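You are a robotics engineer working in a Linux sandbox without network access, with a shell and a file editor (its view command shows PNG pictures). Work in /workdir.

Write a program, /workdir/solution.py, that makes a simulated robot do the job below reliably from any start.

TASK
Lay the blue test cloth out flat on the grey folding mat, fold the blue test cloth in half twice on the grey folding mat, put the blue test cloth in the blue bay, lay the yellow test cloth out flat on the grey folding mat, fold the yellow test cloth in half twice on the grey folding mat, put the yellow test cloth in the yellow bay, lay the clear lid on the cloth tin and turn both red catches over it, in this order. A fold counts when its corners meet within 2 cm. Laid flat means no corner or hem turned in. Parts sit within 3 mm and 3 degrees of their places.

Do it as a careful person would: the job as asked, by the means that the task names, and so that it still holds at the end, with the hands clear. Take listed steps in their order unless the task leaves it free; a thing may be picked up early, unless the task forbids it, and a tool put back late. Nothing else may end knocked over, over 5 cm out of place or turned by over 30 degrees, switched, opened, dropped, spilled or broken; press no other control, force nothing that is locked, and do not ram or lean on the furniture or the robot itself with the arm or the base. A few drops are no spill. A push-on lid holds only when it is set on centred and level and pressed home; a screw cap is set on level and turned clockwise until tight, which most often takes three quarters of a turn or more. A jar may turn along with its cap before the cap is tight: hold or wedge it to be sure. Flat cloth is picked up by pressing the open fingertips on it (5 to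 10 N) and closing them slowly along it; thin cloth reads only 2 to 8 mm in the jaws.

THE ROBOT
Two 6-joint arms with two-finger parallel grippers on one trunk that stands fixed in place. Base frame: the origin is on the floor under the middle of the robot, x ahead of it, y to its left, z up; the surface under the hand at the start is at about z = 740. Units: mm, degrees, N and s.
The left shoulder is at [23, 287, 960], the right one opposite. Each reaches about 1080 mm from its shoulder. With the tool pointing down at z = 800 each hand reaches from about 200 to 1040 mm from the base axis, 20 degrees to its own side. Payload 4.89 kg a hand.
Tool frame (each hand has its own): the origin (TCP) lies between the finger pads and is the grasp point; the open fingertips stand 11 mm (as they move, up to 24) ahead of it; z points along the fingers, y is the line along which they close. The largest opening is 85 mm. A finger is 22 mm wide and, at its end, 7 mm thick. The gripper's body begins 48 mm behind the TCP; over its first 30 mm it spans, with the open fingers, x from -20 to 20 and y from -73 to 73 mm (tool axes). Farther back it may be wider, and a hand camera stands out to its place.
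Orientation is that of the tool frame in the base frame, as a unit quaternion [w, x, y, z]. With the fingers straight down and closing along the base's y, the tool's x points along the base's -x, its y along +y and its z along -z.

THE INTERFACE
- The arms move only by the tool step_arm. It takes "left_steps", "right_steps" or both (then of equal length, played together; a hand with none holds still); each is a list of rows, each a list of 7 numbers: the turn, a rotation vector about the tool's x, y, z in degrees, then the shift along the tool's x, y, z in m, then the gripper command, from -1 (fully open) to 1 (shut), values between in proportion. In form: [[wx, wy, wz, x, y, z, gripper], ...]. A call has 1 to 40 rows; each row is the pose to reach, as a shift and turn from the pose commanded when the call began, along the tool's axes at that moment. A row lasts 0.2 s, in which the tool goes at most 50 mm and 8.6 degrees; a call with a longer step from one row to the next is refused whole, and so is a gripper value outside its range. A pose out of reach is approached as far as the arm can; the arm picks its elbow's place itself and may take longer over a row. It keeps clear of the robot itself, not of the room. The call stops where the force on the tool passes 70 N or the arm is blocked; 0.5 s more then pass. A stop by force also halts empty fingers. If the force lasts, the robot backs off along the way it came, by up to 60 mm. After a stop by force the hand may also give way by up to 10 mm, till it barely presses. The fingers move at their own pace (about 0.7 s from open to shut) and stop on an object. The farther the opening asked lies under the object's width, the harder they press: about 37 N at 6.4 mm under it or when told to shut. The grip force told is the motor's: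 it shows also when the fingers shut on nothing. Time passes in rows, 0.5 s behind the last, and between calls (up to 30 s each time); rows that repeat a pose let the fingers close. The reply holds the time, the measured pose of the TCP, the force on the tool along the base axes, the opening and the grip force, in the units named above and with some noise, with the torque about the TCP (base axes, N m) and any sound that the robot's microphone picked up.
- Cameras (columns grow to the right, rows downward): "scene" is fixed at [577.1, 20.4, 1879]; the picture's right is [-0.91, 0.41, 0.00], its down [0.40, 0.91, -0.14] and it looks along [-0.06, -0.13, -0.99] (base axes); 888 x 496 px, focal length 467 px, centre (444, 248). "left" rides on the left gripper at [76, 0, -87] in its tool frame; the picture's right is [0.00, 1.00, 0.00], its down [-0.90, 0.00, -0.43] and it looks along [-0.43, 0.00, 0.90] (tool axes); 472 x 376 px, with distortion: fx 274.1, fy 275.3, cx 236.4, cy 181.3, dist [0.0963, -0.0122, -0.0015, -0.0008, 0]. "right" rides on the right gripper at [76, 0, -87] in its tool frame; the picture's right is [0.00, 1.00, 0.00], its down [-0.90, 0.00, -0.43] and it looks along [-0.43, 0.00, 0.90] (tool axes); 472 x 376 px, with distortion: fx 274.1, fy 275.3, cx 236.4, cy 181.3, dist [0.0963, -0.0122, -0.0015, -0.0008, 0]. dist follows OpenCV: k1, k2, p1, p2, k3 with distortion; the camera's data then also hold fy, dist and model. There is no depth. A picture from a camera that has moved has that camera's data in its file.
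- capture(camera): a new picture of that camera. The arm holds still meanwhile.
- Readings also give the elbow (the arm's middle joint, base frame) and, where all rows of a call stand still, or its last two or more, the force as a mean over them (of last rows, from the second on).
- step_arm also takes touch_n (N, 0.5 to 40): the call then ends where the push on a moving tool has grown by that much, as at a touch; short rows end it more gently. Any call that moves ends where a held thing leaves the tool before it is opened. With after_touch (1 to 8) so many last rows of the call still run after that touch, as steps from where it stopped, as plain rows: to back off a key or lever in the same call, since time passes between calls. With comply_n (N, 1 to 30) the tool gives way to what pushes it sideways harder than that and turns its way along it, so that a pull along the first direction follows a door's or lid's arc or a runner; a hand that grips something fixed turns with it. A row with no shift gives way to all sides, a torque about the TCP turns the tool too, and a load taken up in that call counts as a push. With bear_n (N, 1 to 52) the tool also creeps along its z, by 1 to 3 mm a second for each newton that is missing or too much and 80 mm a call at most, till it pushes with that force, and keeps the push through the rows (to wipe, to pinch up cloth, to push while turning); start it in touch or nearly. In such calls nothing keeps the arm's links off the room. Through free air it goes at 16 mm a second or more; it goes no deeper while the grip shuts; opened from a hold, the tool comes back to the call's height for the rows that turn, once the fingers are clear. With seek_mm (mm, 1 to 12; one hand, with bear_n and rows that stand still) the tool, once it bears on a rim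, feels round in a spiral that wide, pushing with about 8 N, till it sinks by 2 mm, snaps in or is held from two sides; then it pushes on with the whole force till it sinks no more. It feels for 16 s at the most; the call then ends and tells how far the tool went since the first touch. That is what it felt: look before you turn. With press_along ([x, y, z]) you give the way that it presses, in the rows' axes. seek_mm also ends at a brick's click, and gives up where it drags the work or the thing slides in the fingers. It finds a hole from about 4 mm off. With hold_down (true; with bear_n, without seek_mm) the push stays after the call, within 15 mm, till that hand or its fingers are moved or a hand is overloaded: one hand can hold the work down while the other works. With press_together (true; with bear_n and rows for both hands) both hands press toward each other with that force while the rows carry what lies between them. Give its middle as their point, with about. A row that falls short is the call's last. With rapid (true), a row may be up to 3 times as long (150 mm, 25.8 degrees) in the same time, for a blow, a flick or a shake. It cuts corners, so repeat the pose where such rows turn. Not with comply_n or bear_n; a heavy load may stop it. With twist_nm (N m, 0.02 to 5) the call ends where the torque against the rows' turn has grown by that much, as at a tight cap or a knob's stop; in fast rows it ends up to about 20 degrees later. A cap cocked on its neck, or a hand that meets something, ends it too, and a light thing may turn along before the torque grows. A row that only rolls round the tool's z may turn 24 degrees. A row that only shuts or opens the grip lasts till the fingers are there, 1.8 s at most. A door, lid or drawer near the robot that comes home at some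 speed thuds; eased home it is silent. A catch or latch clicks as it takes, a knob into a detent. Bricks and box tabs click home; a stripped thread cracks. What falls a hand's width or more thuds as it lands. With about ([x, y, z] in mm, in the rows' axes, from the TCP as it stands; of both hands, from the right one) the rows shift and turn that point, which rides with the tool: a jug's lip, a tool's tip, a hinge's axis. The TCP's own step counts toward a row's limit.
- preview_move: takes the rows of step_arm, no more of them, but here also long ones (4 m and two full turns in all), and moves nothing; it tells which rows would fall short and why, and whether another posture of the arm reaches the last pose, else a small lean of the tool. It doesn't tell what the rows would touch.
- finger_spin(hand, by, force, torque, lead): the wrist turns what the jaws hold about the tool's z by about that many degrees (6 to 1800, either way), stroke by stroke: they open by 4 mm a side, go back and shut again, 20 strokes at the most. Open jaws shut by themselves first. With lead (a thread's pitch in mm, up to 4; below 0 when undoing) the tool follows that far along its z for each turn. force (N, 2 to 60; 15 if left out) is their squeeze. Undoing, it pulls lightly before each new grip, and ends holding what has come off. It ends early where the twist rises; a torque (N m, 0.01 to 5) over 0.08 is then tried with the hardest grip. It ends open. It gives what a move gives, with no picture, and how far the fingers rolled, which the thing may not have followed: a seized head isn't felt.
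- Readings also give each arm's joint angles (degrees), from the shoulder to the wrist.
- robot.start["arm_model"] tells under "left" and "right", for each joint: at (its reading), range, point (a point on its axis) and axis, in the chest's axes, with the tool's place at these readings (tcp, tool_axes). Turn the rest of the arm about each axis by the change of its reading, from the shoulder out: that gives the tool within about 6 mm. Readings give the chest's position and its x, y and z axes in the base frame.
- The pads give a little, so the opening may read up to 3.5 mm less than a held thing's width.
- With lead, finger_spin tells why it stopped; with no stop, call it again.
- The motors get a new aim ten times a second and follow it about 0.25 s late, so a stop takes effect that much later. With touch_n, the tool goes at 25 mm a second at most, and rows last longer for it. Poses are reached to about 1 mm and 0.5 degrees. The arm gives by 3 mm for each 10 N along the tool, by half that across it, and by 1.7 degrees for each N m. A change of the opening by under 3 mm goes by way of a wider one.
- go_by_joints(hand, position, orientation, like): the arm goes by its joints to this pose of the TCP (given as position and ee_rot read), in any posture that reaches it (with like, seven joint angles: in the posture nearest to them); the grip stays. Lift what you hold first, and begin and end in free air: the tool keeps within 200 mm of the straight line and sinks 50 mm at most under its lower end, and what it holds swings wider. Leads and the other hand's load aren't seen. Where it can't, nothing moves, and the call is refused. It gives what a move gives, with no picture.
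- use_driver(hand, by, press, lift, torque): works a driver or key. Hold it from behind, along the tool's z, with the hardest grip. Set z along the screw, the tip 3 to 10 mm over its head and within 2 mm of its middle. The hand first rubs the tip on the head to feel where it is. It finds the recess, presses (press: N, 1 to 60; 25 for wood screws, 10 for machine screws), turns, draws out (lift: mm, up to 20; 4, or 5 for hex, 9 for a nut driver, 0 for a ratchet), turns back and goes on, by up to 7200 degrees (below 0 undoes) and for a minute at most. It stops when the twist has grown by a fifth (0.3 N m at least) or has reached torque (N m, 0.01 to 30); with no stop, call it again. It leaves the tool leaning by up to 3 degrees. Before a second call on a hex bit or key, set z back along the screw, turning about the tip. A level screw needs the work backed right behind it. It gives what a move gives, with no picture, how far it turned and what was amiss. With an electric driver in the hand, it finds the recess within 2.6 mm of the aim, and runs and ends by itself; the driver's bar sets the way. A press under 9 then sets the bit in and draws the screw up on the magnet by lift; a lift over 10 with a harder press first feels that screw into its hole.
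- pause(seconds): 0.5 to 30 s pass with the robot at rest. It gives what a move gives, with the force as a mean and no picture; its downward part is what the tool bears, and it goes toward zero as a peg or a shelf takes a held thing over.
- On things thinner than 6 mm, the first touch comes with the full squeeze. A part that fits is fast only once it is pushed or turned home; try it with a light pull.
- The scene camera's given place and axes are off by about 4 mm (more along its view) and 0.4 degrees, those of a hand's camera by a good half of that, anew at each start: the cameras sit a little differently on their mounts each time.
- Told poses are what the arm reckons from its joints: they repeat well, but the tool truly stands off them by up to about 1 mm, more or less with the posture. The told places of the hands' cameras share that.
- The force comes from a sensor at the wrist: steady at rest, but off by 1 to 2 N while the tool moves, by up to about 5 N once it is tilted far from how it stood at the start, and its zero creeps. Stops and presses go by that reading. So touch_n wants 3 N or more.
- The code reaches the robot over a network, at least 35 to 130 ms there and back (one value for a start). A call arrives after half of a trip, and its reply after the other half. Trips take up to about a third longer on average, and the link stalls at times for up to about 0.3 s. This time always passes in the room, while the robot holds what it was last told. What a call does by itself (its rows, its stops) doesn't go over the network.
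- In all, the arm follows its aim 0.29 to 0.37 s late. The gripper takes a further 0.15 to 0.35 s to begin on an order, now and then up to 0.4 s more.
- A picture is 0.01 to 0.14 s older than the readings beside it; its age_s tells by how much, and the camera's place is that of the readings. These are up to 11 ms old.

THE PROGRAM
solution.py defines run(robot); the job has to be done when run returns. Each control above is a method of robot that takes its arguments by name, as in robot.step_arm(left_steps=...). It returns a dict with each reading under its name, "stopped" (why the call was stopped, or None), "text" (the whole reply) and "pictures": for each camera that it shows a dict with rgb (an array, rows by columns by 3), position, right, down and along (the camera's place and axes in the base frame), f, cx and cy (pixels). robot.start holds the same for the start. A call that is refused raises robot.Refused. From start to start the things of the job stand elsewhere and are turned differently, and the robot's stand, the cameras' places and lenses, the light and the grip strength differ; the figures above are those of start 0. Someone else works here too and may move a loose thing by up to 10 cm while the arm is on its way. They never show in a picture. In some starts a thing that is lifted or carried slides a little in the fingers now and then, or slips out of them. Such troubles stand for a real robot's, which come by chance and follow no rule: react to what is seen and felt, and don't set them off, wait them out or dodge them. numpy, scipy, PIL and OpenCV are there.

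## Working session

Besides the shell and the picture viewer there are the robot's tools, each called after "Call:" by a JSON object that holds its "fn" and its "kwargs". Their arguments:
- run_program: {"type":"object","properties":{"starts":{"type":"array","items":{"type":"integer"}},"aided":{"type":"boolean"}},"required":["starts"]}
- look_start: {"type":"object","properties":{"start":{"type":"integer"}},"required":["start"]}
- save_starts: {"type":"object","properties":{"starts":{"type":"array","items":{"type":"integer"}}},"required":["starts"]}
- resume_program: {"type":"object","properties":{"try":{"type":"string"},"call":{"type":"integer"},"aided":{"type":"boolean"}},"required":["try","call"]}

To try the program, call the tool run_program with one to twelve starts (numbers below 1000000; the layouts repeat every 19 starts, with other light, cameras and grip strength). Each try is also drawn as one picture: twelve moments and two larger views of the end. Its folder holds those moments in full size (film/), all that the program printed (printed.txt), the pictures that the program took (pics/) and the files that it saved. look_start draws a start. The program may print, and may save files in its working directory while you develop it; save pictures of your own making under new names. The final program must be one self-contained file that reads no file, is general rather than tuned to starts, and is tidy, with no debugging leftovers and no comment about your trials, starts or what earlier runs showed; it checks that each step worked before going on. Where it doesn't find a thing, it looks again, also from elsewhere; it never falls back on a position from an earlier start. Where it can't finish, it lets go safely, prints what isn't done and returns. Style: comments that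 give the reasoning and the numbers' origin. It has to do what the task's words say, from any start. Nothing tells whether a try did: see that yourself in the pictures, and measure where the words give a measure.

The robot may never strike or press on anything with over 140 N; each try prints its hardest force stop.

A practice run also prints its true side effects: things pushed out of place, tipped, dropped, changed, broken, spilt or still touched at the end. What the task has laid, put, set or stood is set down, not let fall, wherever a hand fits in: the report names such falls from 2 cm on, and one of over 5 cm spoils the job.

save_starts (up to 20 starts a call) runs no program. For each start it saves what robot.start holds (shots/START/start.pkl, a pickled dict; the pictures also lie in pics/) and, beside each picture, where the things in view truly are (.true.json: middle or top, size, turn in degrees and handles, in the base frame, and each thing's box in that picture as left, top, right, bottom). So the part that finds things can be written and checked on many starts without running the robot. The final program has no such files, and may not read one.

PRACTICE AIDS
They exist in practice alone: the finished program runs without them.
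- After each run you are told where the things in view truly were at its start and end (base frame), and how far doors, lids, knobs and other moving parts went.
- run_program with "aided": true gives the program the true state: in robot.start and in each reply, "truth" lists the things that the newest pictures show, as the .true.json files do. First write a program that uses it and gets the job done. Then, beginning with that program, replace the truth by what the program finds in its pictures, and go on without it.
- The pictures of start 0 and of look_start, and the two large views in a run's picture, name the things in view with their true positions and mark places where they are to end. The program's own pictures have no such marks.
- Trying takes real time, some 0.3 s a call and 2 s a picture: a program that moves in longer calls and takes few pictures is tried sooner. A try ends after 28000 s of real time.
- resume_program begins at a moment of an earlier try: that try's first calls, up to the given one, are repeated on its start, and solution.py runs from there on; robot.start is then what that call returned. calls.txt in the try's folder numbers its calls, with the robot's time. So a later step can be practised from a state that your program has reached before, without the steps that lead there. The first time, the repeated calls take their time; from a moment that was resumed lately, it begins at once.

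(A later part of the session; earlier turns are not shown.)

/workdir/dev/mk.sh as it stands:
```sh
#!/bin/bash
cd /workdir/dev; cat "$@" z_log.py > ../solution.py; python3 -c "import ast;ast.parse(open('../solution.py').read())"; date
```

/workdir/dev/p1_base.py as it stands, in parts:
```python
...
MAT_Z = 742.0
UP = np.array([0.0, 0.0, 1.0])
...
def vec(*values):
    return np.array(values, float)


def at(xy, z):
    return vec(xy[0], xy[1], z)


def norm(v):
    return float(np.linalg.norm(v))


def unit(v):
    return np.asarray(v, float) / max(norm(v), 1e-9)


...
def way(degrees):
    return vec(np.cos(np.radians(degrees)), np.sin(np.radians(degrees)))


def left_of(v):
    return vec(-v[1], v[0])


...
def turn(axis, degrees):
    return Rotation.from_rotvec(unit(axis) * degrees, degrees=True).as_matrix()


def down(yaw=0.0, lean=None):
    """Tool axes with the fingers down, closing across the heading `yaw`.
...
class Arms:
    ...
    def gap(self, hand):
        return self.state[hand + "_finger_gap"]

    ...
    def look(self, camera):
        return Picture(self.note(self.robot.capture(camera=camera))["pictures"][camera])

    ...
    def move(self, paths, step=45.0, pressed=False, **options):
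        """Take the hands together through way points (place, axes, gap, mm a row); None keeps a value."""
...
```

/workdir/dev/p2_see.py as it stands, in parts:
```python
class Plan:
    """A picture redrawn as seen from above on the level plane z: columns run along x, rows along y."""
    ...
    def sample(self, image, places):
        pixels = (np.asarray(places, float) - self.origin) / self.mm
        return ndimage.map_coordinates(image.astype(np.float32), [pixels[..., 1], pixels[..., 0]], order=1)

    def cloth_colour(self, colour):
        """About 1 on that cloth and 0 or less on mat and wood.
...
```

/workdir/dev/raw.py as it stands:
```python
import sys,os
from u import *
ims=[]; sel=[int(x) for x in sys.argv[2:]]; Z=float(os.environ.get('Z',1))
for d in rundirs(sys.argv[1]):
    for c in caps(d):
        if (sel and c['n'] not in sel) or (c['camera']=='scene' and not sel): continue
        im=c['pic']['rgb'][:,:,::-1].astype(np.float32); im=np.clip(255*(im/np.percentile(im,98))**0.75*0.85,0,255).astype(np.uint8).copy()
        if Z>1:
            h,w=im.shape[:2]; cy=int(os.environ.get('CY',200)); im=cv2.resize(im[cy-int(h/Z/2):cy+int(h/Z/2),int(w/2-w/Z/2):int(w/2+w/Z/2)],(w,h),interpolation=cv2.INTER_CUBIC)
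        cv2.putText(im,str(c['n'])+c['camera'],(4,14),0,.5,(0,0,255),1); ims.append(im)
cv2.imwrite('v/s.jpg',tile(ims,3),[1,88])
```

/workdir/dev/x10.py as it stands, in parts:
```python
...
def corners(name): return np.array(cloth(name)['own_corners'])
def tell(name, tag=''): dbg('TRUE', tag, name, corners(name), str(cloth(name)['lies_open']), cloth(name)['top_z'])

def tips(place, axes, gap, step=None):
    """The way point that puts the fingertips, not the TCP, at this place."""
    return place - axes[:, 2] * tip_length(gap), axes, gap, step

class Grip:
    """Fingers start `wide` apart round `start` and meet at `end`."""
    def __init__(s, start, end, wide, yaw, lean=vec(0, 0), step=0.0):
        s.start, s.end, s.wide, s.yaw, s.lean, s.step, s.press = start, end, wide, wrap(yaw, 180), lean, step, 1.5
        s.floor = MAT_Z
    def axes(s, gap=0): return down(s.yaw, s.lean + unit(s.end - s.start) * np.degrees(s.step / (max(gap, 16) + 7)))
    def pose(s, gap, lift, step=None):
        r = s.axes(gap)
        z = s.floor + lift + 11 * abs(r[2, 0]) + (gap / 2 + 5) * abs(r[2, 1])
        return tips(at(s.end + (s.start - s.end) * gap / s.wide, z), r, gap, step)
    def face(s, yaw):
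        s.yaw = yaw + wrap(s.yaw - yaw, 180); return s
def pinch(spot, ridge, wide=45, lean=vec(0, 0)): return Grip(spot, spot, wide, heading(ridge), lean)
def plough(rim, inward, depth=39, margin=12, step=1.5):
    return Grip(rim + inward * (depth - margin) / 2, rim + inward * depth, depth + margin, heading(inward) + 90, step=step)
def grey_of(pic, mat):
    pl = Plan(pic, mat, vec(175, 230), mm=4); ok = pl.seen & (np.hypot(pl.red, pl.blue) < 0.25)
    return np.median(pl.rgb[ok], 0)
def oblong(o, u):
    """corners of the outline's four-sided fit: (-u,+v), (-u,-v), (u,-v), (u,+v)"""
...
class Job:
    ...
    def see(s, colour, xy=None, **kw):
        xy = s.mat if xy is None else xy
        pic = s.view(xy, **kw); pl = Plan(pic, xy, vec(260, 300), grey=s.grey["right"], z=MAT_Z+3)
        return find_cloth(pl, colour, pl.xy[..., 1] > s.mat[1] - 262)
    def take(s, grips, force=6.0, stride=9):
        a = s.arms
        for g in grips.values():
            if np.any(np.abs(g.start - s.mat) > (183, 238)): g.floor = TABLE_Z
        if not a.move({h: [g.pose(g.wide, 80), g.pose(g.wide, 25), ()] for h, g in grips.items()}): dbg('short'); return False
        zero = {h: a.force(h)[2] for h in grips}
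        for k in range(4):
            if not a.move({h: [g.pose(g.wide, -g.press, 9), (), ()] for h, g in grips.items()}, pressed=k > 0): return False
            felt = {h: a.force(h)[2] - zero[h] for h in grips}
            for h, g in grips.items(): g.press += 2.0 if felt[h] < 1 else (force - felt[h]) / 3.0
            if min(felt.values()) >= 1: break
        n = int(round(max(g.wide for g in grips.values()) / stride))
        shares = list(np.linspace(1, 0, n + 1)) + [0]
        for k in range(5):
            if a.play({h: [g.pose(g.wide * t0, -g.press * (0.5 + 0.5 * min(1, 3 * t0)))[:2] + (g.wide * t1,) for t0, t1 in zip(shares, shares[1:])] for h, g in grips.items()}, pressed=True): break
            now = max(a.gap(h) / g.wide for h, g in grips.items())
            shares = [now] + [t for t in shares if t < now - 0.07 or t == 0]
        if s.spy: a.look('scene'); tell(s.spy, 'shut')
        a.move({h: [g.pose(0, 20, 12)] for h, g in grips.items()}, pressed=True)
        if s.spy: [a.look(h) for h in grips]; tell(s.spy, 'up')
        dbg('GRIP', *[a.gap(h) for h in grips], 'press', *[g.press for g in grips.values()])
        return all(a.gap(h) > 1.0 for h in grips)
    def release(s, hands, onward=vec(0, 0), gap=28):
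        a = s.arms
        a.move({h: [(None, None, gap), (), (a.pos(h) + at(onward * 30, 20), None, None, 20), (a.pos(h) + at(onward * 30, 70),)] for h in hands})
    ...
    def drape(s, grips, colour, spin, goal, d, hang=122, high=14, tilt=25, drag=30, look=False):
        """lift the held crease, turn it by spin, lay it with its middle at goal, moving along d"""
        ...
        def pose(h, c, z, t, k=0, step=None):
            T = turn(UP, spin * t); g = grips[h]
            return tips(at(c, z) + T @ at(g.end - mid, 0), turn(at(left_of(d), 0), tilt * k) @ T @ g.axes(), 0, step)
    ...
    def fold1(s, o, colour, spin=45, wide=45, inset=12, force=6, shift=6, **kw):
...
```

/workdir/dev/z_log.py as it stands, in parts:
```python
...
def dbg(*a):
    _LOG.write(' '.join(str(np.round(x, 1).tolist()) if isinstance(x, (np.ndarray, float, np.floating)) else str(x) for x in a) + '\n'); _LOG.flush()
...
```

View /workdir/dev/v/s.jpg

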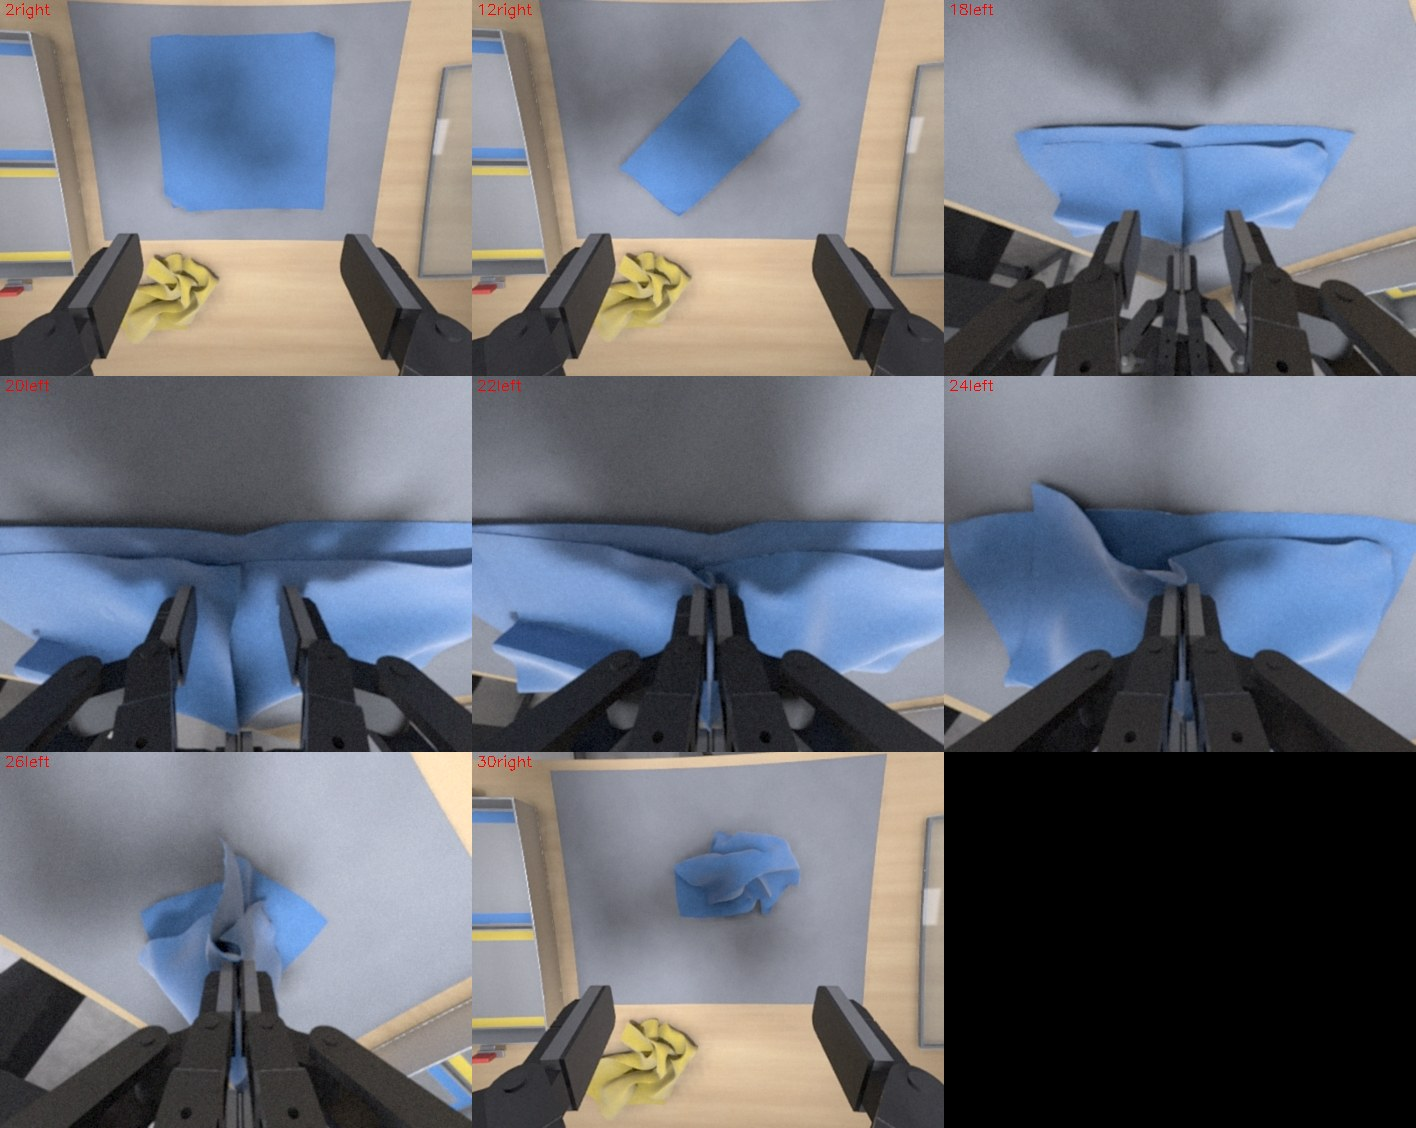

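```bash
cd /workdir/dev; cat > e11.py <<'EOF'
def fold2T(s, o, colour, wide=45, lift=50, force=7, inset=20, lean=12):
    a = s.arms
    q = oblong(o, way(45)); R, L = (q[0] + q[1]) / 2, (q[3] + q[2]) / 2; e = unit(L - R); span = norm(L - R)
    dbg('FOLD2', q)
    r = pinch(R + 12 * e, e, wide, e * 16).face(45); p = plough(L, -e, 40, step=4.5).face(-45)
    s.take({'right': r, 'left': p}, force, 7)
    a.move({'right': [r.pose(0, lift, 15)], 'left': [p.pose(0, lift, 15)]}); a.look('left'); tell(colour, 'tent')
    g = pinch(L - inset * e, e, 50, -e * lean).face(-135)
    p2 = Grip(p.end + 14 * e, p.end, 40, p.yaw).face(-45)
    a.move({'left': [p2.pose(40, lift), (), (), p2.pose(40, lift + 40), g.pose(50, lift + 40)]}); a.look('left'); tell(colour, 'open')
    a.move({'left': [g.pose(50, 25, 15), ()]}); a.look('left'); tell(colour, 'down')
    a.move({'left': [g.pose(w, 25) for w in (40, 30, 20, 10, 0, 0, 0)]}); a.look('left'); dbg('GRIP2', a.gap('left'), a.gap('right')); tell(colour, 'regrip')
    d = -left_of(e)
    s.drape({'left': g, 'right': r}, colour, 0, s.mat + d * 60, d, look=['left'])
def run(robot):
    j = Job(robot); a = j.arms
    colour = 'blue'
    o = j.see(colour); tell(colour, 'it')
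    j.fold1(o, colour, shift=0)
    o = j.see(colour); tell(colour, 'fold1')
    fold2T(j, o, colour)
    o = j.see(colour); tell(colour, 'fold2')
EOF
./mk.sh p1_base.py p2_see.py x10.py e11.py
```

```text
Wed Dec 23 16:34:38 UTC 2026
```

Call:
{"fn": "resume_program", "kwargs": {"try": "009_start24", "call": 47, "aided": true}}

```text
start 24: the program ran to its end; ended at 179 s after 30 calls; force stops 0; side effects: none; picture: runs/022_start24/film.png
truly, at the start (base frame, mm): blue test cloth middle [875.0, 34.0, 754.0], its own corners [[784.0, 32.0, 741.0], [775.0, -30.0, 741.0], [936.0, -93.0, 746.0], [994.0, 109.0, 748.0]], 40% lying open; grey folding mat top [545.0, -82.0, 742.0], turned -90.0 degrees; blue bay top [500.0, -442.0, 744.0], turned -90.0 degrees; yellow test cloth middle [836.0, -211.0, 755.0], its own corners [[810.0, -181.0, 741.0], [755.0, -236.0, 756.0], [874.0, -329.0, 741.0], [922.0, -182.0, 741.0]], 32% lying open; yellow bay top [680.0, -442.0, 744.0], turned -90.0 degrees; clear tin lid middle [616.0, 320.0, 757.0], turned -86.0 degrees; cloth tin middle [590.0, -442.0, 765.0], turned -90.0 degrees; front turn catch middle [398.0, -438.0, 800.0], turned to -0.0 degrees (shut 0.0, open 90.0); back turn catch middle [782.0, -438.0, 800.0], turned to 0.0 degrees (shut 0.0, open 90.0)
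truly, at the end (base frame, mm): blue test cloth middle [543.0, -95.0, 752.0], its own corners [[536.0, -9.0, 743.0], [570.0, -32.0, 743.0], [517.0, -16.0, 756.0], [536.0, -6.0, 743.0]], 25% lying open; grey folding mat top [545.0, -82.0, 742.0], turned -90.0 degrees; blue bay top [500.0, -442.0, 744.0], turned -90.0 degrees; yellow test cloth middle [836.0, -211.0, 755.0], its own corners [[811.0, -181.0, 741.0], [755.0, -235.0, 755.0], [874.0, -329.0, 741.0], [922.0, -182.0, 741.0]], 32% lying open; yellow bay top [680.0, -442.0, 744.0], turned -90.0 degrees; clear tin lid middle [616.0, 320.0, 757.0], turned -86.0 degrees
truly, parts that move: front turn catch turns from 0 (shut) to 90 (open) degrees: -0 at the start, -0 to -0 on the way, -0 at the end; back turn catch turns from 0 (shut) to 90 (open) degrees: 0 at the start, 0 to 0 on the way, 0 at the end
```

```bash
cd /workdir/dev; grep -E "TRUE|GRIP|FOLD|STOP|Error|short" ../runs/022*/log.txt | cut -c1-220; rm -f v/s.jpg; python3 raw.py 022
```

```text
TRUE it blue [[401.0, -211.0, 743.0], [666.0, -196.0, 749.0], [671.0, 66.0, 744.0], [405.0, 52.0, 760.0]] 1.0 760.0
FOLD1 [[396.2, 66.1], [399.9, -210.9], [676.5, -207.5], [669.7, 71.1]]
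GRIP 2.0 2.0 press 1.8 1.8
TRUE hang blue [[533.0, -210.0, 779.0], [541.0, -200.0, 779.0], [545.0, 62.0, 775.0], [518.0, 56.0, 783.0]] 0.08 909.0
TRUE fold1 blue [[683.0, -144.0, 745.0], [675.0, -138.0, 748.0], [496.0, 58.0, 751.0], [498.0, 53.0, 743.0]] 0.51 756.0
FOLD2 [[401.2, -34.1], [596.9, -229.3], [696.3, -133.7], [496.7, 66.2]]
GRIP 2.0 2.0 press 2.0 2.8
TRUE tent blue [[661.0, -143.0, 744.0], [647.0, -140.0, 755.0], [493.0, 25.0, 755.0], [499.0, 30.0, 743.0]] 0.39 804.0
TRUE open blue [[660.0, -142.0, 743.0], [646.0, -138.0, 754.0], [498.0, 22.0, 756.0], [499.0, 29.0, 743.0]] 0.4 804.0
TRUE down blue [[660.0, -142.0, 743.0], [646.0, -138.0, 754.0], [498.0, 22.0, 756.0], [499.0, 29.0, 743.0]] 0.4 804.0
GRIP2 1.6 2.0
TRUE regrip blue [[657.0, -137.0, 743.0], [639.0, -120.0, 753.0], [498.0, 22.0, 756.0], [499.0, 29.0, 743.0]] 0.39 804.0
TRUE hang blue [[581.0, -61.0, 761.0], [586.0, -63.0, 794.0], [543.0, -52.0, 766.0], [572.0, -52.0, 762.0]] 0.11 905.0
TRUE fold2 blue [[536.0, -9.0, 743.0], [570.0, -32.0, 743.0], [517.0, -16.0, 756.0], [536.0, -6.0, 743.0]] 0.25 777.0
```

View /workdir/dev/v/s.jpg

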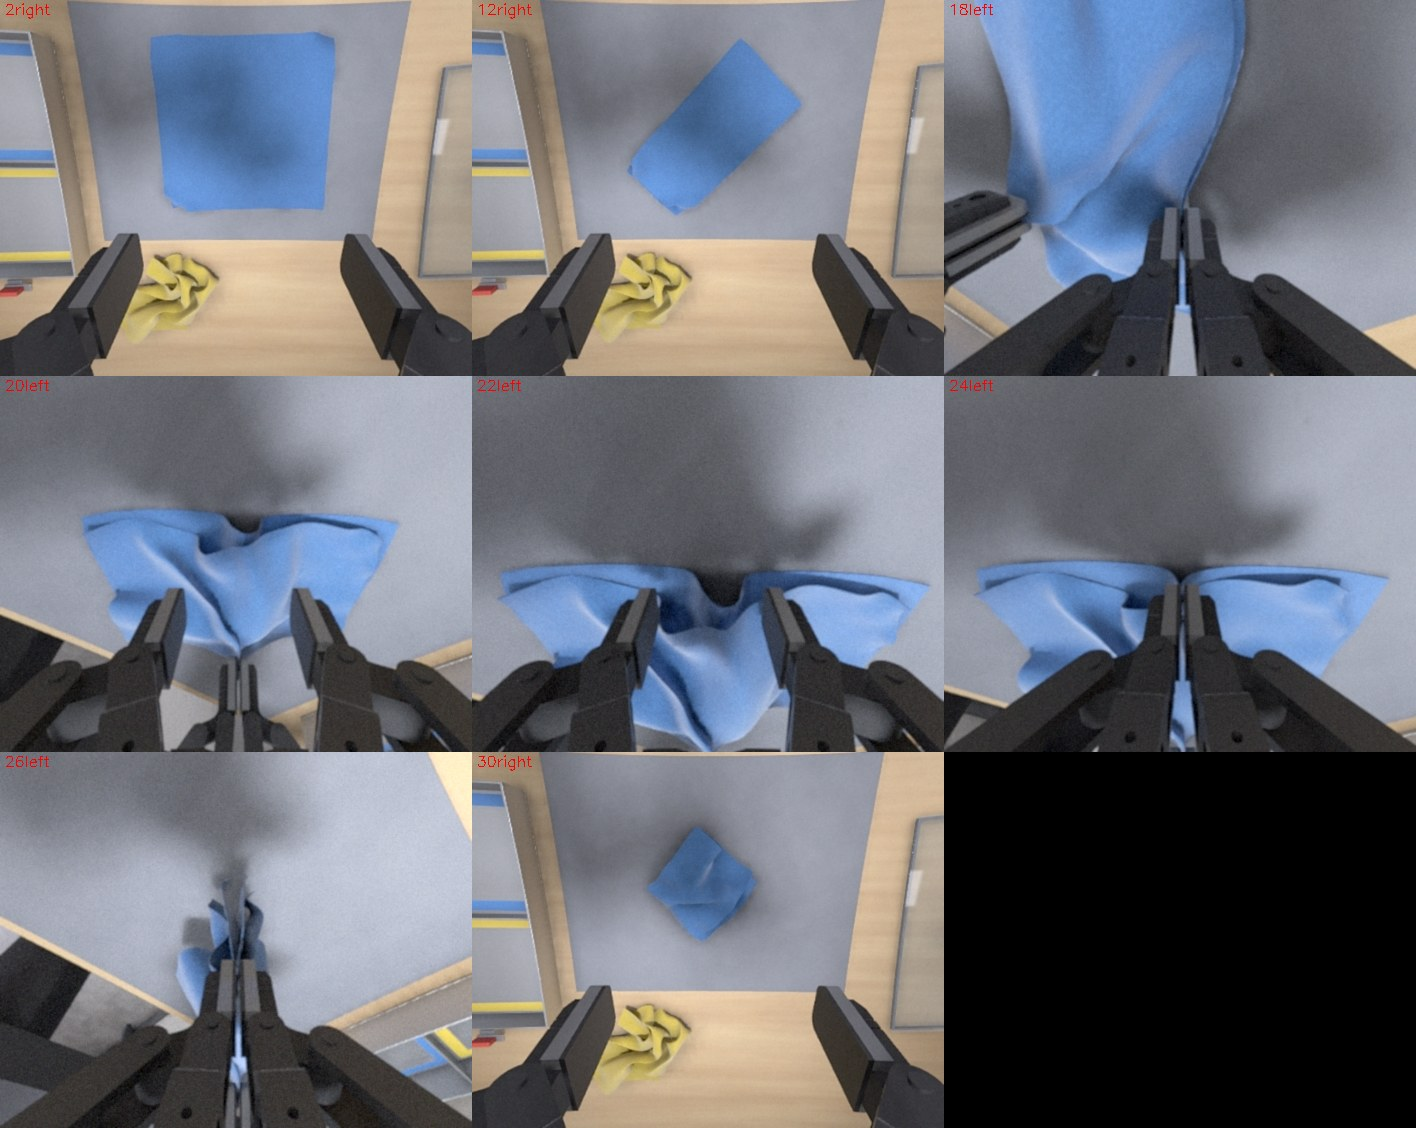

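```bash
cd /workdir/dev; cat > e11.py <<'EOF'
def fold2T(s, o, colour, wide=45, lift=50, force=6, inset=15, lean=12):
    a = s.arms
    q = oblong(o, way(45)); R, L = (q[0] + q[1]) / 2, (q[3] + q[2]) / 2; e = unit(L - R); span = norm(L - R)
    dbg('FOLD2', q)
    r = pinch(R + 12 * e, e, wide, e * 14).face(45)
    s.take({'right': r}, force, 7)
    g = pinch(L + 30 * e, e, 60, -e * lean).face(-135)
    a.move({'right': [r.pose(0, lift, 15)], 'left': [g.pose(60, 90)]}); pic = a.look('left'); tell(colour, 'tent')
    pl = Plan(pic, L, vec(80, 80), z=MAT_Z + 1, mm=0.5, grey=grey_of(pic, s.mat)); c = pl.cloth_colour(colour)
    t = np.arange(30, -50, -0.5)
    hem = [t[np.argmax(pl.sample(c, L + k * left_of(e) + t[:, None] * e) > 0.5)] for k in (-26, -22, -18, 18, 22, 26)]
    dbg('HEM', hem)
    g = pinch(L + (np.median(hem) - inset) * e, e, wide, -e * lean).face(-135)
    s.take({'left': g}, force, 7); a.look('left'); tell(colour, 'grip')
    g.end = g.start = r.end + e * (span - 12 - inset - 3)
    a.move({'left': [g.pose(0, lift, 12)]}); a.look('left'); tell(colour, 'level')
    d = -left_of(e)
    s.drape({'left': g, 'right': r}, colour, 0, s.mat + d * 60, d, look=['left'])
def run(robot):
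    j = Job(robot); a = j.arms
    colour = 'blue'
    o = j.see(colour); tell(colour, 'it')
    j.fold1(o, colour, shift=0)
    o = j.see(colour); tell(colour, 'fold1')
    fold2T(j, o, colour)
    o = j.see(colour); tell(colour, 'fold2')
EOF
./mk.sh p1_base.py p2_see.py x10.py e11.py
```

```text
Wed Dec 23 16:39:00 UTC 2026
```

Call:
{"fn": "resume_program", "kwargs": {"try": "009_start24", "call": 47, "aided": true}}

```text
start 24: the program ran to its end; ended at 183 s after 31 calls; force stops 0; side effects: none; picture: runs/023_start24/film.png
truly, at the start (base frame, mm): blue test cloth middle [875.0, 34.0, 754.0], its own corners [[784.0, 32.0, 741.0], [775.0, -30.0, 741.0], [936.0, -93.0, 746.0], [994.0, 109.0, 748.0]], 40% lying open; grey folding mat top [545.0, -82.0, 742.0], turned -90.0 degrees; blue bay top [500.0, -442.0, 744.0], turned -90.0 degrees; yellow test cloth middle [836.0, -211.0, 755.0], its own corners [[810.0, -181.0, 741.0], [755.0, -236.0, 756.0], [874.0, -329.0, 741.0], [922.0, -182.0, 741.0]], 32% lying open; yellow bay top [680.0, -442.0, 744.0], turned -90.0 degrees; clear tin lid middle [616.0, 320.0, 757.0], turned -86.0 degrees; cloth tin middle [590.0, -442.0, 765.0], turned -90.0 degrees; front turn catch middle [398.0, -438.0, 800.0], turned to -0.0 degrees (shut 0.0, open 90.0); back turn catch middle [782.0, -438.0, 800.0], turned to 0.0 degrees (shut 0.0, open 90.0)
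truly, at the end (base frame, mm): blue test cloth middle [557.0, -92.0, 750.0], its own corners [[556.0, -5.0, 743.0], [586.0, -22.0, 743.0], [562.0, -3.0, 754.0], [534.0, -7.0, 743.0]], 27% lying open; grey folding mat top [545.0, -82.0, 742.0], turned -90.0 degrees; blue bay top [500.0, -442.0, 744.0], turned -90.0 degrees; yellow test cloth middle [836.0, -211.0, 755.0], its own corners [[811.0, -181.0, 741.0], [755.0, -235.0, 755.0], [874.0, -329.0, 741.0], [922.0, -182.0, 741.0]], 32% lying open; yellow bay top [680.0, -442.0, 744.0], turned -90.0 degrees; clear tin lid middle [616.0, 320.0, 757.0], turned -86.0 degrees
truly, parts that move: front turn catch turns from 0 (shut) to 90 (open) degrees: -0 at the start, -0 to -0 on the way, -0 at the end; back turn catch turns from 0 (shut) to 90 (open) degrees: 0 at the start, 0 to 0 on the way, 0 at the end
```

```bash
cd /workdir/dev; grep -E "TRUE|GRIP|FOLD|STOP|Error|short|HEM" ../runs/023*/log.txt | cut -c1-220; rm -f v/s.jpg; python3 raw.py 023
```

```text
TRUE it blue [[401.0, -211.0, 743.0], [666.0, -196.0, 749.0], [671.0, 66.0, 744.0], [405.0, 52.0, 760.0]] 1.0 760.0
FOLD1 [[396.2, 66.1], [399.9, -210.9], [676.5, -207.5], [669.7, 71.1]]
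GRIP 2.0 2.0 press 1.7 1.9
TRUE hang blue [[539.0, -209.0, 777.0], [556.0, -201.0, 787.0], [540.0, 63.0, 774.0], [514.0, 55.0, 783.0]] 0.08 910.0
TRUE fold1 blue [[687.0, -139.0, 744.0], [675.0, -139.0, 754.0], [498.0, 53.0, 765.0], [493.0, 42.0, 742.0]] 0.51 765.0
FOLD2 [[400.3, -33.6], [597.5, -233.3], [693.8, -135.0], [497.9, 65.1]]
GRIP 2.0 press 1.6
TRUE tent blue [[662.0, -140.0, 743.0], [648.0, -137.0, 754.0], [496.0, 24.0, 755.0], [492.0, 29.0, 743.0]] 0.41 809.0
HEM [np.float64(-25.0), np.float64(-25.0), np.float64(-25.0), np.float64(-23.5), np.float64(-23.5), np.float64(-23.0)]
GRIP 2.0 press 1.5
TRUE grip blue [[657.0, -136.0, 743.0], [638.0, -119.0, 754.0], [514.0, 19.0, 753.0], [492.0, 26.0, 743.0]] 0.39 808.0
TRUE level blue [[657.0, -130.0, 744.0], [640.0, -112.0, 754.0], [529.0, 25.0, 751.0], [498.0, 23.0, 743.0]] 0.38 818.0
TRUE hang blue [[586.0, -55.0, 760.0], [596.0, -56.0, 795.0], [571.0, -20.0, 788.0], [570.0, -58.0, 761.0]] 0.11 917.0
TRUE fold2 blue [[556.0, -5.0, 743.0], [586.0, -22.0, 743.0], [562.0, -3.0, 754.0], [534.0, -7.0, 743.0]] 0.27 768.0
```

View /workdir/dev/v/s.jpg

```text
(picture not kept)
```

```bash
cd /workdir/dev; cat > e11.py <<'EOF'
def fold2T(s, o, colour, wide=45, force=6):
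    a = s.arms
    q = oblong(o, way(45)); R, L = (q[0] + q[1]) / 2, (q[3] + q[2]) / 2; e = unit(L - R); span = norm(L - R)
    dbg('FOLD2', q)
    r = pinch(R + 12 * e, e, wide, e * 14).face(45)
    s.take({'right': r}, force, 7)
    eye = tips(at(L + 110 * e + 60 * left_of(e), 800), down(-135 + 25, -way(70) * 35), 85)
    a.move({'left': [(eye[0] + 80 * UP, *eye[1:]), eye]})
    P = lambda xy, z, lean, tilt=0, step=15: tips(at(xy, MAT_Z + z), turn(at(left_of(d), 0), tilt) @ down(r.yaw, e * lean), 0, step)
    d = -left_of(e)
    for z, lean in ((50, 24), (85, 24), (130, 10), (205, -28)):
        a.move({'right': [P(r.end + e * z * 0.3, z, lean)]}); a.look('left'); tell(colour, f'z{z}'); dbg('GAP', a.gap('right'))
    goal = s.mat + d * 80
    a.move({'right': [P(goal - d * 190, 205, -28, 0, 30), (), P(goal - d * 50, 32, -28, -24, 25), P(goal, 16, -28, -30, 18)]})
    s.release(['right'], d, 24)
def run(robot):
    j = Job(robot); a = j.arms
    colour = 'blue'
    o = j.see(colour); tell(colour, 'it')
    j.fold1(o, colour, shift=0)
    o = j.see(colour); tell(colour, 'fold1')
    fold2T(j, o, colour)
    o = j.see(colour); tell(colour, 'fold2')
EOF
python3 - <<'EOF'
exec(open('/workdir/dev/p1_base.py').read())
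d=vec(1,0)
print('tilt+25 z axis',(turn(at(left_of(d),0),25)@down(0))[:,2])
EOF
sed -i 's/-28, -24, 25/-28, 24, 25/; s/-28, -30, 18/-28, 30, 18/' e11.py
./mk.sh p1_base.py p2_see.py x10.py e11.py
```

```text
tilt+25 z axis [-0.42261826  0.         -0.90630779]
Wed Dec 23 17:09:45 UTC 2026
```

Call:
{"fn": "resume_program", "kwargs": {"try": "009_start24", "call": 47, "aided": true}}

```text
start 24: the program ran to its end; ended at 171 s after 29 calls; force stops 0; side effects: none; picture: runs/024_start24/film.png
truly, at the start (base frame, mm): blue test cloth middle [875.0, 34.0, 754.0], its own corners [[784.0, 32.0, 741.0], [775.0, -30.0, 741.0], [936.0, -93.0, 746.0], [994.0, 109.0, 748.0]], 40% lying open; grey folding mat top [545.0, -82.0, 742.0], turned -90.0 degrees; blue bay top [500.0, -442.0, 744.0], turned -90.0 degrees; yellow test cloth middle [836.0, -211.0, 755.0], its own corners [[810.0, -181.0, 741.0], [755.0, -236.0, 756.0], [874.0, -329.0, 741.0], [922.0, -182.0, 741.0]], 32% lying open; yellow bay top [680.0, -442.0, 744.0], turned -90.0 degrees; clear tin lid middle [616.0, 320.0, 757.0], turned -86.0 degrees; cloth tin middle [590.0, -442.0, 765.0], turned -90.0 degrees; front turn catch middle [398.0, -438.0, 800.0], turned to -0.0 degrees (shut 0.0, open 90.0); back turn catch middle [782.0, -438.0, 800.0], turned to 0.0 degrees (shut 0.0, open 90.0)
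truly, at the end (base frame, mm): blue test cloth middle [544.0, -91.0, 756.0], its own corners [[513.0, -92.0, 742.0], [532.0, -46.0, 742.0], [488.0, -38.0, 747.0], [461.0, -70.0, 743.0]], 26% lying open; grey folding mat top [545.0, -82.0, 742.0], turned -90.0 degrees; blue bay top [500.0, -442.0, 744.0], turned -90.0 degrees; yellow test cloth middle [836.0, -211.0, 755.0], its own corners [[811.0, -181.0, 741.0], [755.0, -235.0, 755.0], [874.0, -329.0, 741.0], [922.0, -182.0, 741.0]], 32% lying open; yellow bay top [680.0, -442.0, 744.0], turned -90.0 degrees; clear tin lid middle [616.0, 320.0, 757.0], turned -86.0 degrees
truly, parts that move: front turn catch turns from 0 (shut) to 90 (open) degrees: -0 at the start, -0 to -0 on the way, -0 at the end; back turn catch turns from 0 (shut) to 90 (open) degrees: 0 at the start, 0 to 0 on the way, 0 at the end
```

```bash
cd /workdir/dev; R=$(ls ../runs | tail -1 | cut -c1-3); echo $R; grep -E "TRUE|GRIP|FOLD|STOP|Error|short|HEM|GAP" ../runs/$R*/log.txt | cut -c1-220; rm -f v/s.jpg; python3 raw.py $R
```

```text
024
TRUE it blue [[401.0, -211.0, 743.0], [666.0, -196.0, 749.0], [671.0, 66.0, 744.0], [405.0, 52.0, 760.0]] 1.0 760.0
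FOLD1 [[396.2, 66.1], [399.9, -210.9], [676.5, -207.5], [669.7, 71.1]]
GRIP 2.0 2.0 press 1.7 1.5
TRUE hang blue [[534.0, -211.0, 779.0], [543.0, -201.0, 779.0], [547.0, 62.0, 774.0], [519.0, 55.0, 782.0]] 0.08 909.0
GAPS 2.0 2.0
TRUE fold1 blue [[680.0, -147.0, 744.0], [674.0, -140.0, 747.0], [497.0, 56.0, 760.0], [493.0, 47.0, 743.0]] 0.51 761.0
FOLD2 [[400.4, -33.7], [595.4, -230.1], [695.6, -134.0], [497.1, 65.8]]
GRIP 2.0 press 2.0
TRUE z50 blue [[665.0, -153.0, 743.0], [649.0, -140.0, 755.0], [494.0, 32.0, 755.0], [488.0, 40.0, 743.0]] 0.43 814.0
GAP 2.0
TRUE z85 blue [[649.0, -147.0, 743.0], [632.0, -125.0, 755.0], [504.0, 13.0, 750.0], [486.0, 25.0, 743.0]] 0.34 848.0
GAP 2.0
TRUE z130 blue [[615.0, -129.0, 743.0], [606.0, -96.0, 743.0], [526.0, -38.0, 748.0], [506.0, -27.0, 743.0]] 0.19 888.0
GAP 2.0
TRUE z205 blue [[547.0, -145.0, 790.0], [576.0, -95.0, 791.0], [540.0, -81.0, 782.0], [512.0, -104.0, 781.0]] 0.14 957.0
GAP 2.0
TRUE fold2 blue [[513.0, -92.0, 742.0], [532.0, -46.0, 742.0], [488.0, -38.0, 747.0], [461.0, -70.0, 743.0]] 0.26 793.0
```

View /workdir/dev/v/s.jpg

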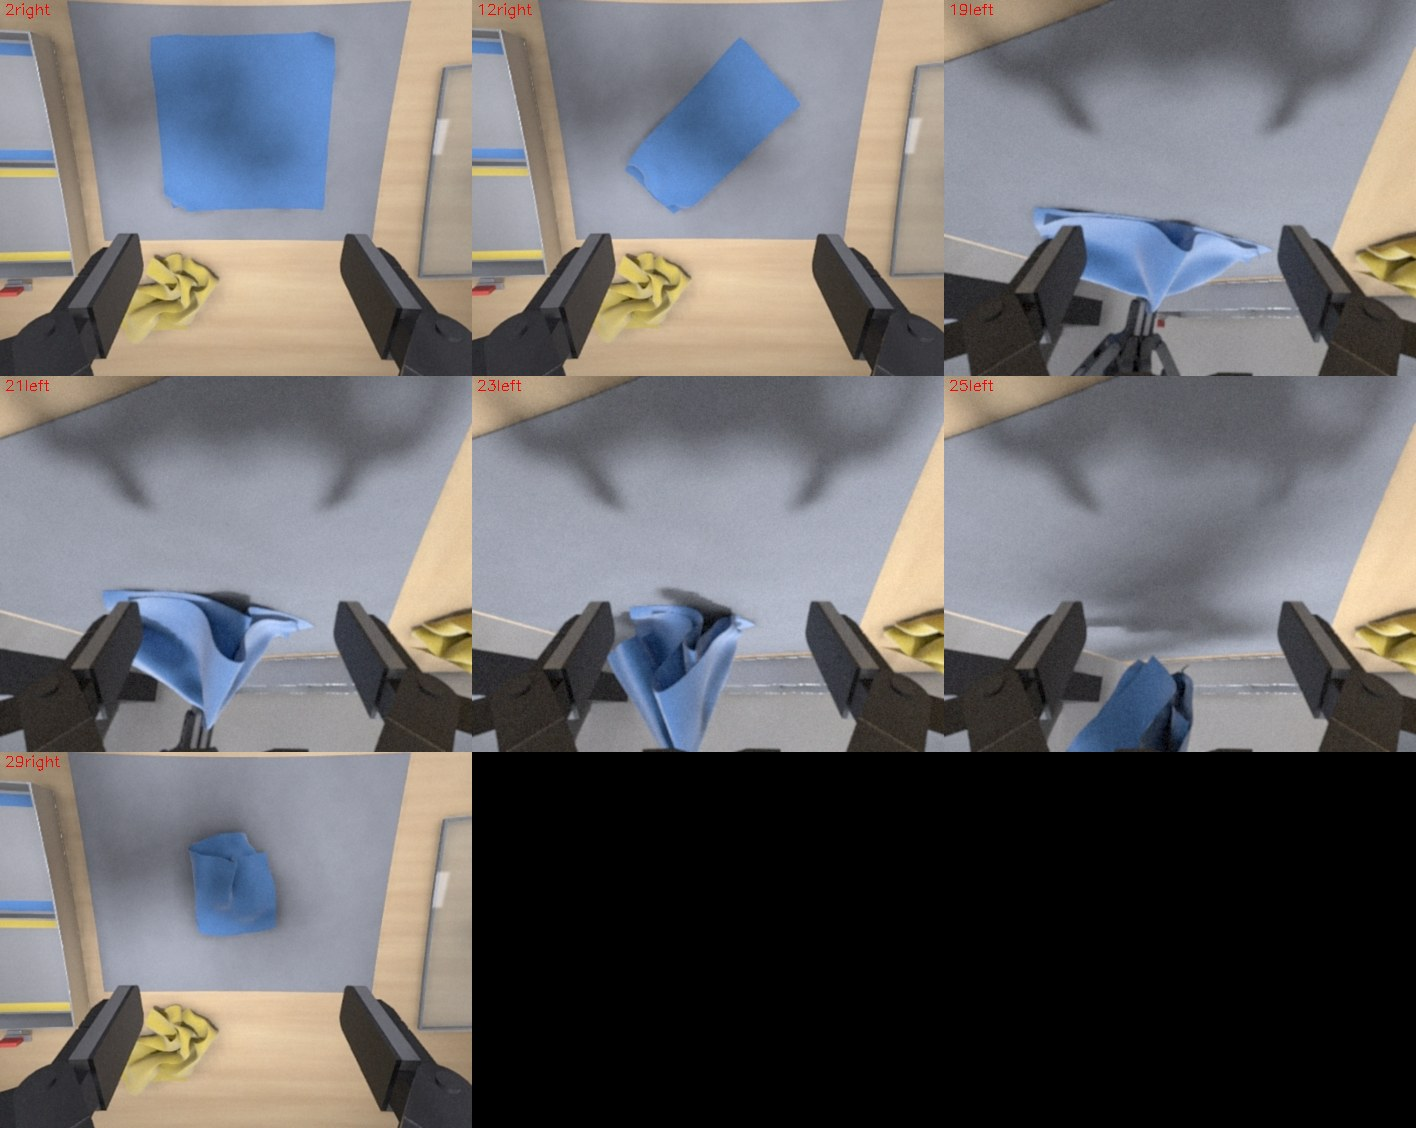

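```bash
cd /workdir/dev; python3 - <<'EOF'
s=open('x10.py').read()
s=s.replace("s.floor = MAT_Z\n","s.floor = MAT_Z; s.shut = 0\n")
s=s.replace("return tips(at(s.end + (s.start - s.end) * gap / s.wide, z), r, gap, step)","return tips(at(s.end + (s.start - s.end) * gap / s.wide, z), r, max(gap, s.shut), step)")
s=s.replace("[:2] + (g.wide * t1,)","[:2] + (max(g.wide * t1, g.shut),)")
open('x10.py','w').write(s)
EOF
cat > e12.py <<'EOF'
def run(robot):
    j = Job(robot); a = j.arms
    colour = 'blue'
    a.look('right'); tell(colour, 'it')
    for gl, gr, hold in ((5, 3.5, 0), (5, 3.5, 8), (0, 0, 0), (0, 0, 8)):
        c = corners(colour)[:, :2]; m = c.mean(0)
        grips = {'left': plough(c[2], unit(m - c[2]), 39), 'right': plough(c[0], unit(m - c[0]), 39)}
        grips['left'].shut, grips['right'].shut = gl, gr
        j.take(grips); a.look('left'); tell(colour, f'held {gl} {gr} {hold}')
        if hold: robot.pause(seconds=hold)
        a.move({h: [g.pose(0, 4, 12), g.pose(25, 4), g.pose(51, 4), (), g.pose(51, 60)] for h, g in grips.items()})
        a.look('left'); a.look('right'); tell(colour, 'free')
    robot.pause(seconds=5); a.look('left'); tell(colour, 'later')
EOF
./mk.sh p1_base.py p2_see.py x10.py e12.py
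```

```text
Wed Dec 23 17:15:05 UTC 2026
```

Call:
{"fn": "resume_program", "kwargs": {"try": "009_start24", "call": 47, "aided": true}}

```text
start 24: the program ran to its end; ended at 182 s after 40 calls; force stops 1, the hardest at 70 N; side effects: none; picture: runs/025_start24/film.png
truly, at the start (base frame, mm): blue test cloth middle [875.0, 34.0, 754.0], its own corners [[784.0, 32.0, 741.0], [775.0, -30.0, 741.0], [936.0, -93.0, 746.0], [994.0, 109.0, 748.0]], 40% lying open; grey folding mat top [545.0, -82.0, 742.0], turned -90.0 degrees; blue bay top [500.0, -442.0, 744.0], turned -90.0 degrees; yellow test cloth middle [836.0, -211.0, 755.0], its own corners [[810.0, -181.0, 741.0], [755.0, -236.0, 756.0], [874.0, -329.0, 741.0], [922.0, -182.0, 741.0]], 32% lying open; yellow bay top [680.0, -442.0, 744.0], turned -90.0 degrees; clear tin lid middle [616.0, 320.0, 757.0], turned -86.0 degrees; cloth tin middle [590.0, -442.0, 765.0], turned -90.0 degrees; front turn catch middle [398.0, -438.0, 800.0], turned to -0.0 degrees (shut 0.0, open 90.0); back turn catch middle [782.0, -438.0, 800.0], turned to 0.0 degrees (shut 0.0, open 90.0)
truly, at the end (base frame, mm): blue test cloth middle [535.0, -72.0, 744.0], its own corners [[411.0, -202.0, 743.0], [660.0, -194.0, 754.0], [662.0, 61.0, 750.0], [413.0, 53.0, 760.0]], 94% lying open; grey folding mat top [545.0, -82.0, 742.0], turned -90.0 degrees; blue bay top [500.0, -442.0, 744.0], turned -90.0 degrees; yellow test cloth middle [836.0, -211.0, 755.0], its own corners [[811.0, -181.0, 741.0], [755.0, -235.0, 755.0], [874.0, -329.0, 741.0], [922.0, -182.0, 741.0]], 32% lying open; yellow bay top [680.0, -442.0, 744.0], turned -90.0 degrees; clear tin lid middle [616.0, 320.0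, 757.0], turned -86.0 degrees; front turn catch middle [398.0, -438.0, 800.0], turned to -0.0 degrees (shut 0.0, open 90.0); cloth tin middle [590.0, -442.0, 765.0], turned -90.0 degrees; back turn catch middle [782.0, -438.0, 800.0], turned to 0.0 degrees (shut 0.0, open 90.0)
truly, parts that move: front turn catch turns from 0 (shut) to 90 (open) degrees: -0 at the start, -0 to -0 on the way, -0 at the end; back turn catch turns from 0 (shut) to 90 (open) degrees: 0 at the start, 0 to 0 on the way, 0 at the end
```

```bash
cd /workdir/dev; R=$(ls ../runs | tail -1 | cut -c1-3); echo $R; grep -E "TRUE|GRIP|FOLD|STOP|Error|short|HEM|GAP" ../runs/$R*/log.txt | cut -c1-220; rm -f v/s.jpg; Z=1.5 python3 raw.py $R
```

```text
025
TRUE it blue [[401.0, -211.0, 743.0], [666.0, -196.0, 749.0], [671.0, 66.0, 744.0], [405.0, 52.0, 760.0]] 1.0 760.0
GRIP 3.2 2.0 press 2.8 2.2
TRUE held 5 3.5 0 blue [[427.0, -183.0, 762.0], [665.0, -195.0, 751.0], [638.0, 45.0, 780.0], [407.0, 52.0, 760.0]] 0.94 780.0
TRUE free blue [[402.0, -207.0, 743.0], [663.0, -195.0, 752.0], [660.0, 61.0, 751.0], [407.0, 52.0, 760.0]] 0.96 760.0
GRIP 2.4 4.0 press 4.3 2.4
TRUE held 5 3.5 8 blue [[436.0, -187.0, 773.0], [661.0, -195.0, 753.0], [636.0, 32.0, 791.0], [407.0, 52.0, 760.0]] 0.91 791.0
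TRUE free blue [[404.0, -204.0, 743.0], [661.0, -195.0, 753.0], [660.0, 58.0, 755.0], [407.0, 52.0, 760.0]] 0.94 760.0
[23 124s t=154.2] step_arm 7  l:[634.7, 31.8, 766.7] F[0.5, -0.1, -0.2] T[0.02, 0.1] g1.6/14.7 r:[429.6, -178.1, 766.8] F[-0.2, -0.2, 1.4] T[0.08, -0.07] g2.0/4.4 STOP stopped in row 7 (right hand): the force on the tool
GRIP 1.6 2.0 press 2.9 3.9
TRUE held 0 0 0 blue [[430.0, -176.0, 768.0], [660.0, -194.0, 754.0], [634.0, 31.0, 786.0], [408.0, 51.0, 760.0]] 0.89 786.0
TRUE free blue [[407.0, -204.0, 743.0], [660.0, -194.0, 754.0], [662.0, 59.0, 749.0], [408.0, 51.0, 760.0]] 0.93 760.0
GRIP 1.6 1.6 press 2.7 2.4
TRUE held 0 0 8 blue [[432.0, -174.0, 770.0], [660.0, -194.0, 754.0], [634.0, 32.0, 770.0], [408.0, 50.0, 760.0]] 0.9 780.0
TRUE free blue [[411.0, -202.0, 743.0], [660.0, -194.0, 754.0], [662.0, 61.0, 750.0], [413.0, 53.0, 760.0]] 0.94 760.0
TRUE later blue [[411.0, -202.0, 743.0], [660.0, -194.0, 754.0], [662.0, 61.0, 750.0], [413.0, 53.0, 760.0]] 0.94 760.0
```

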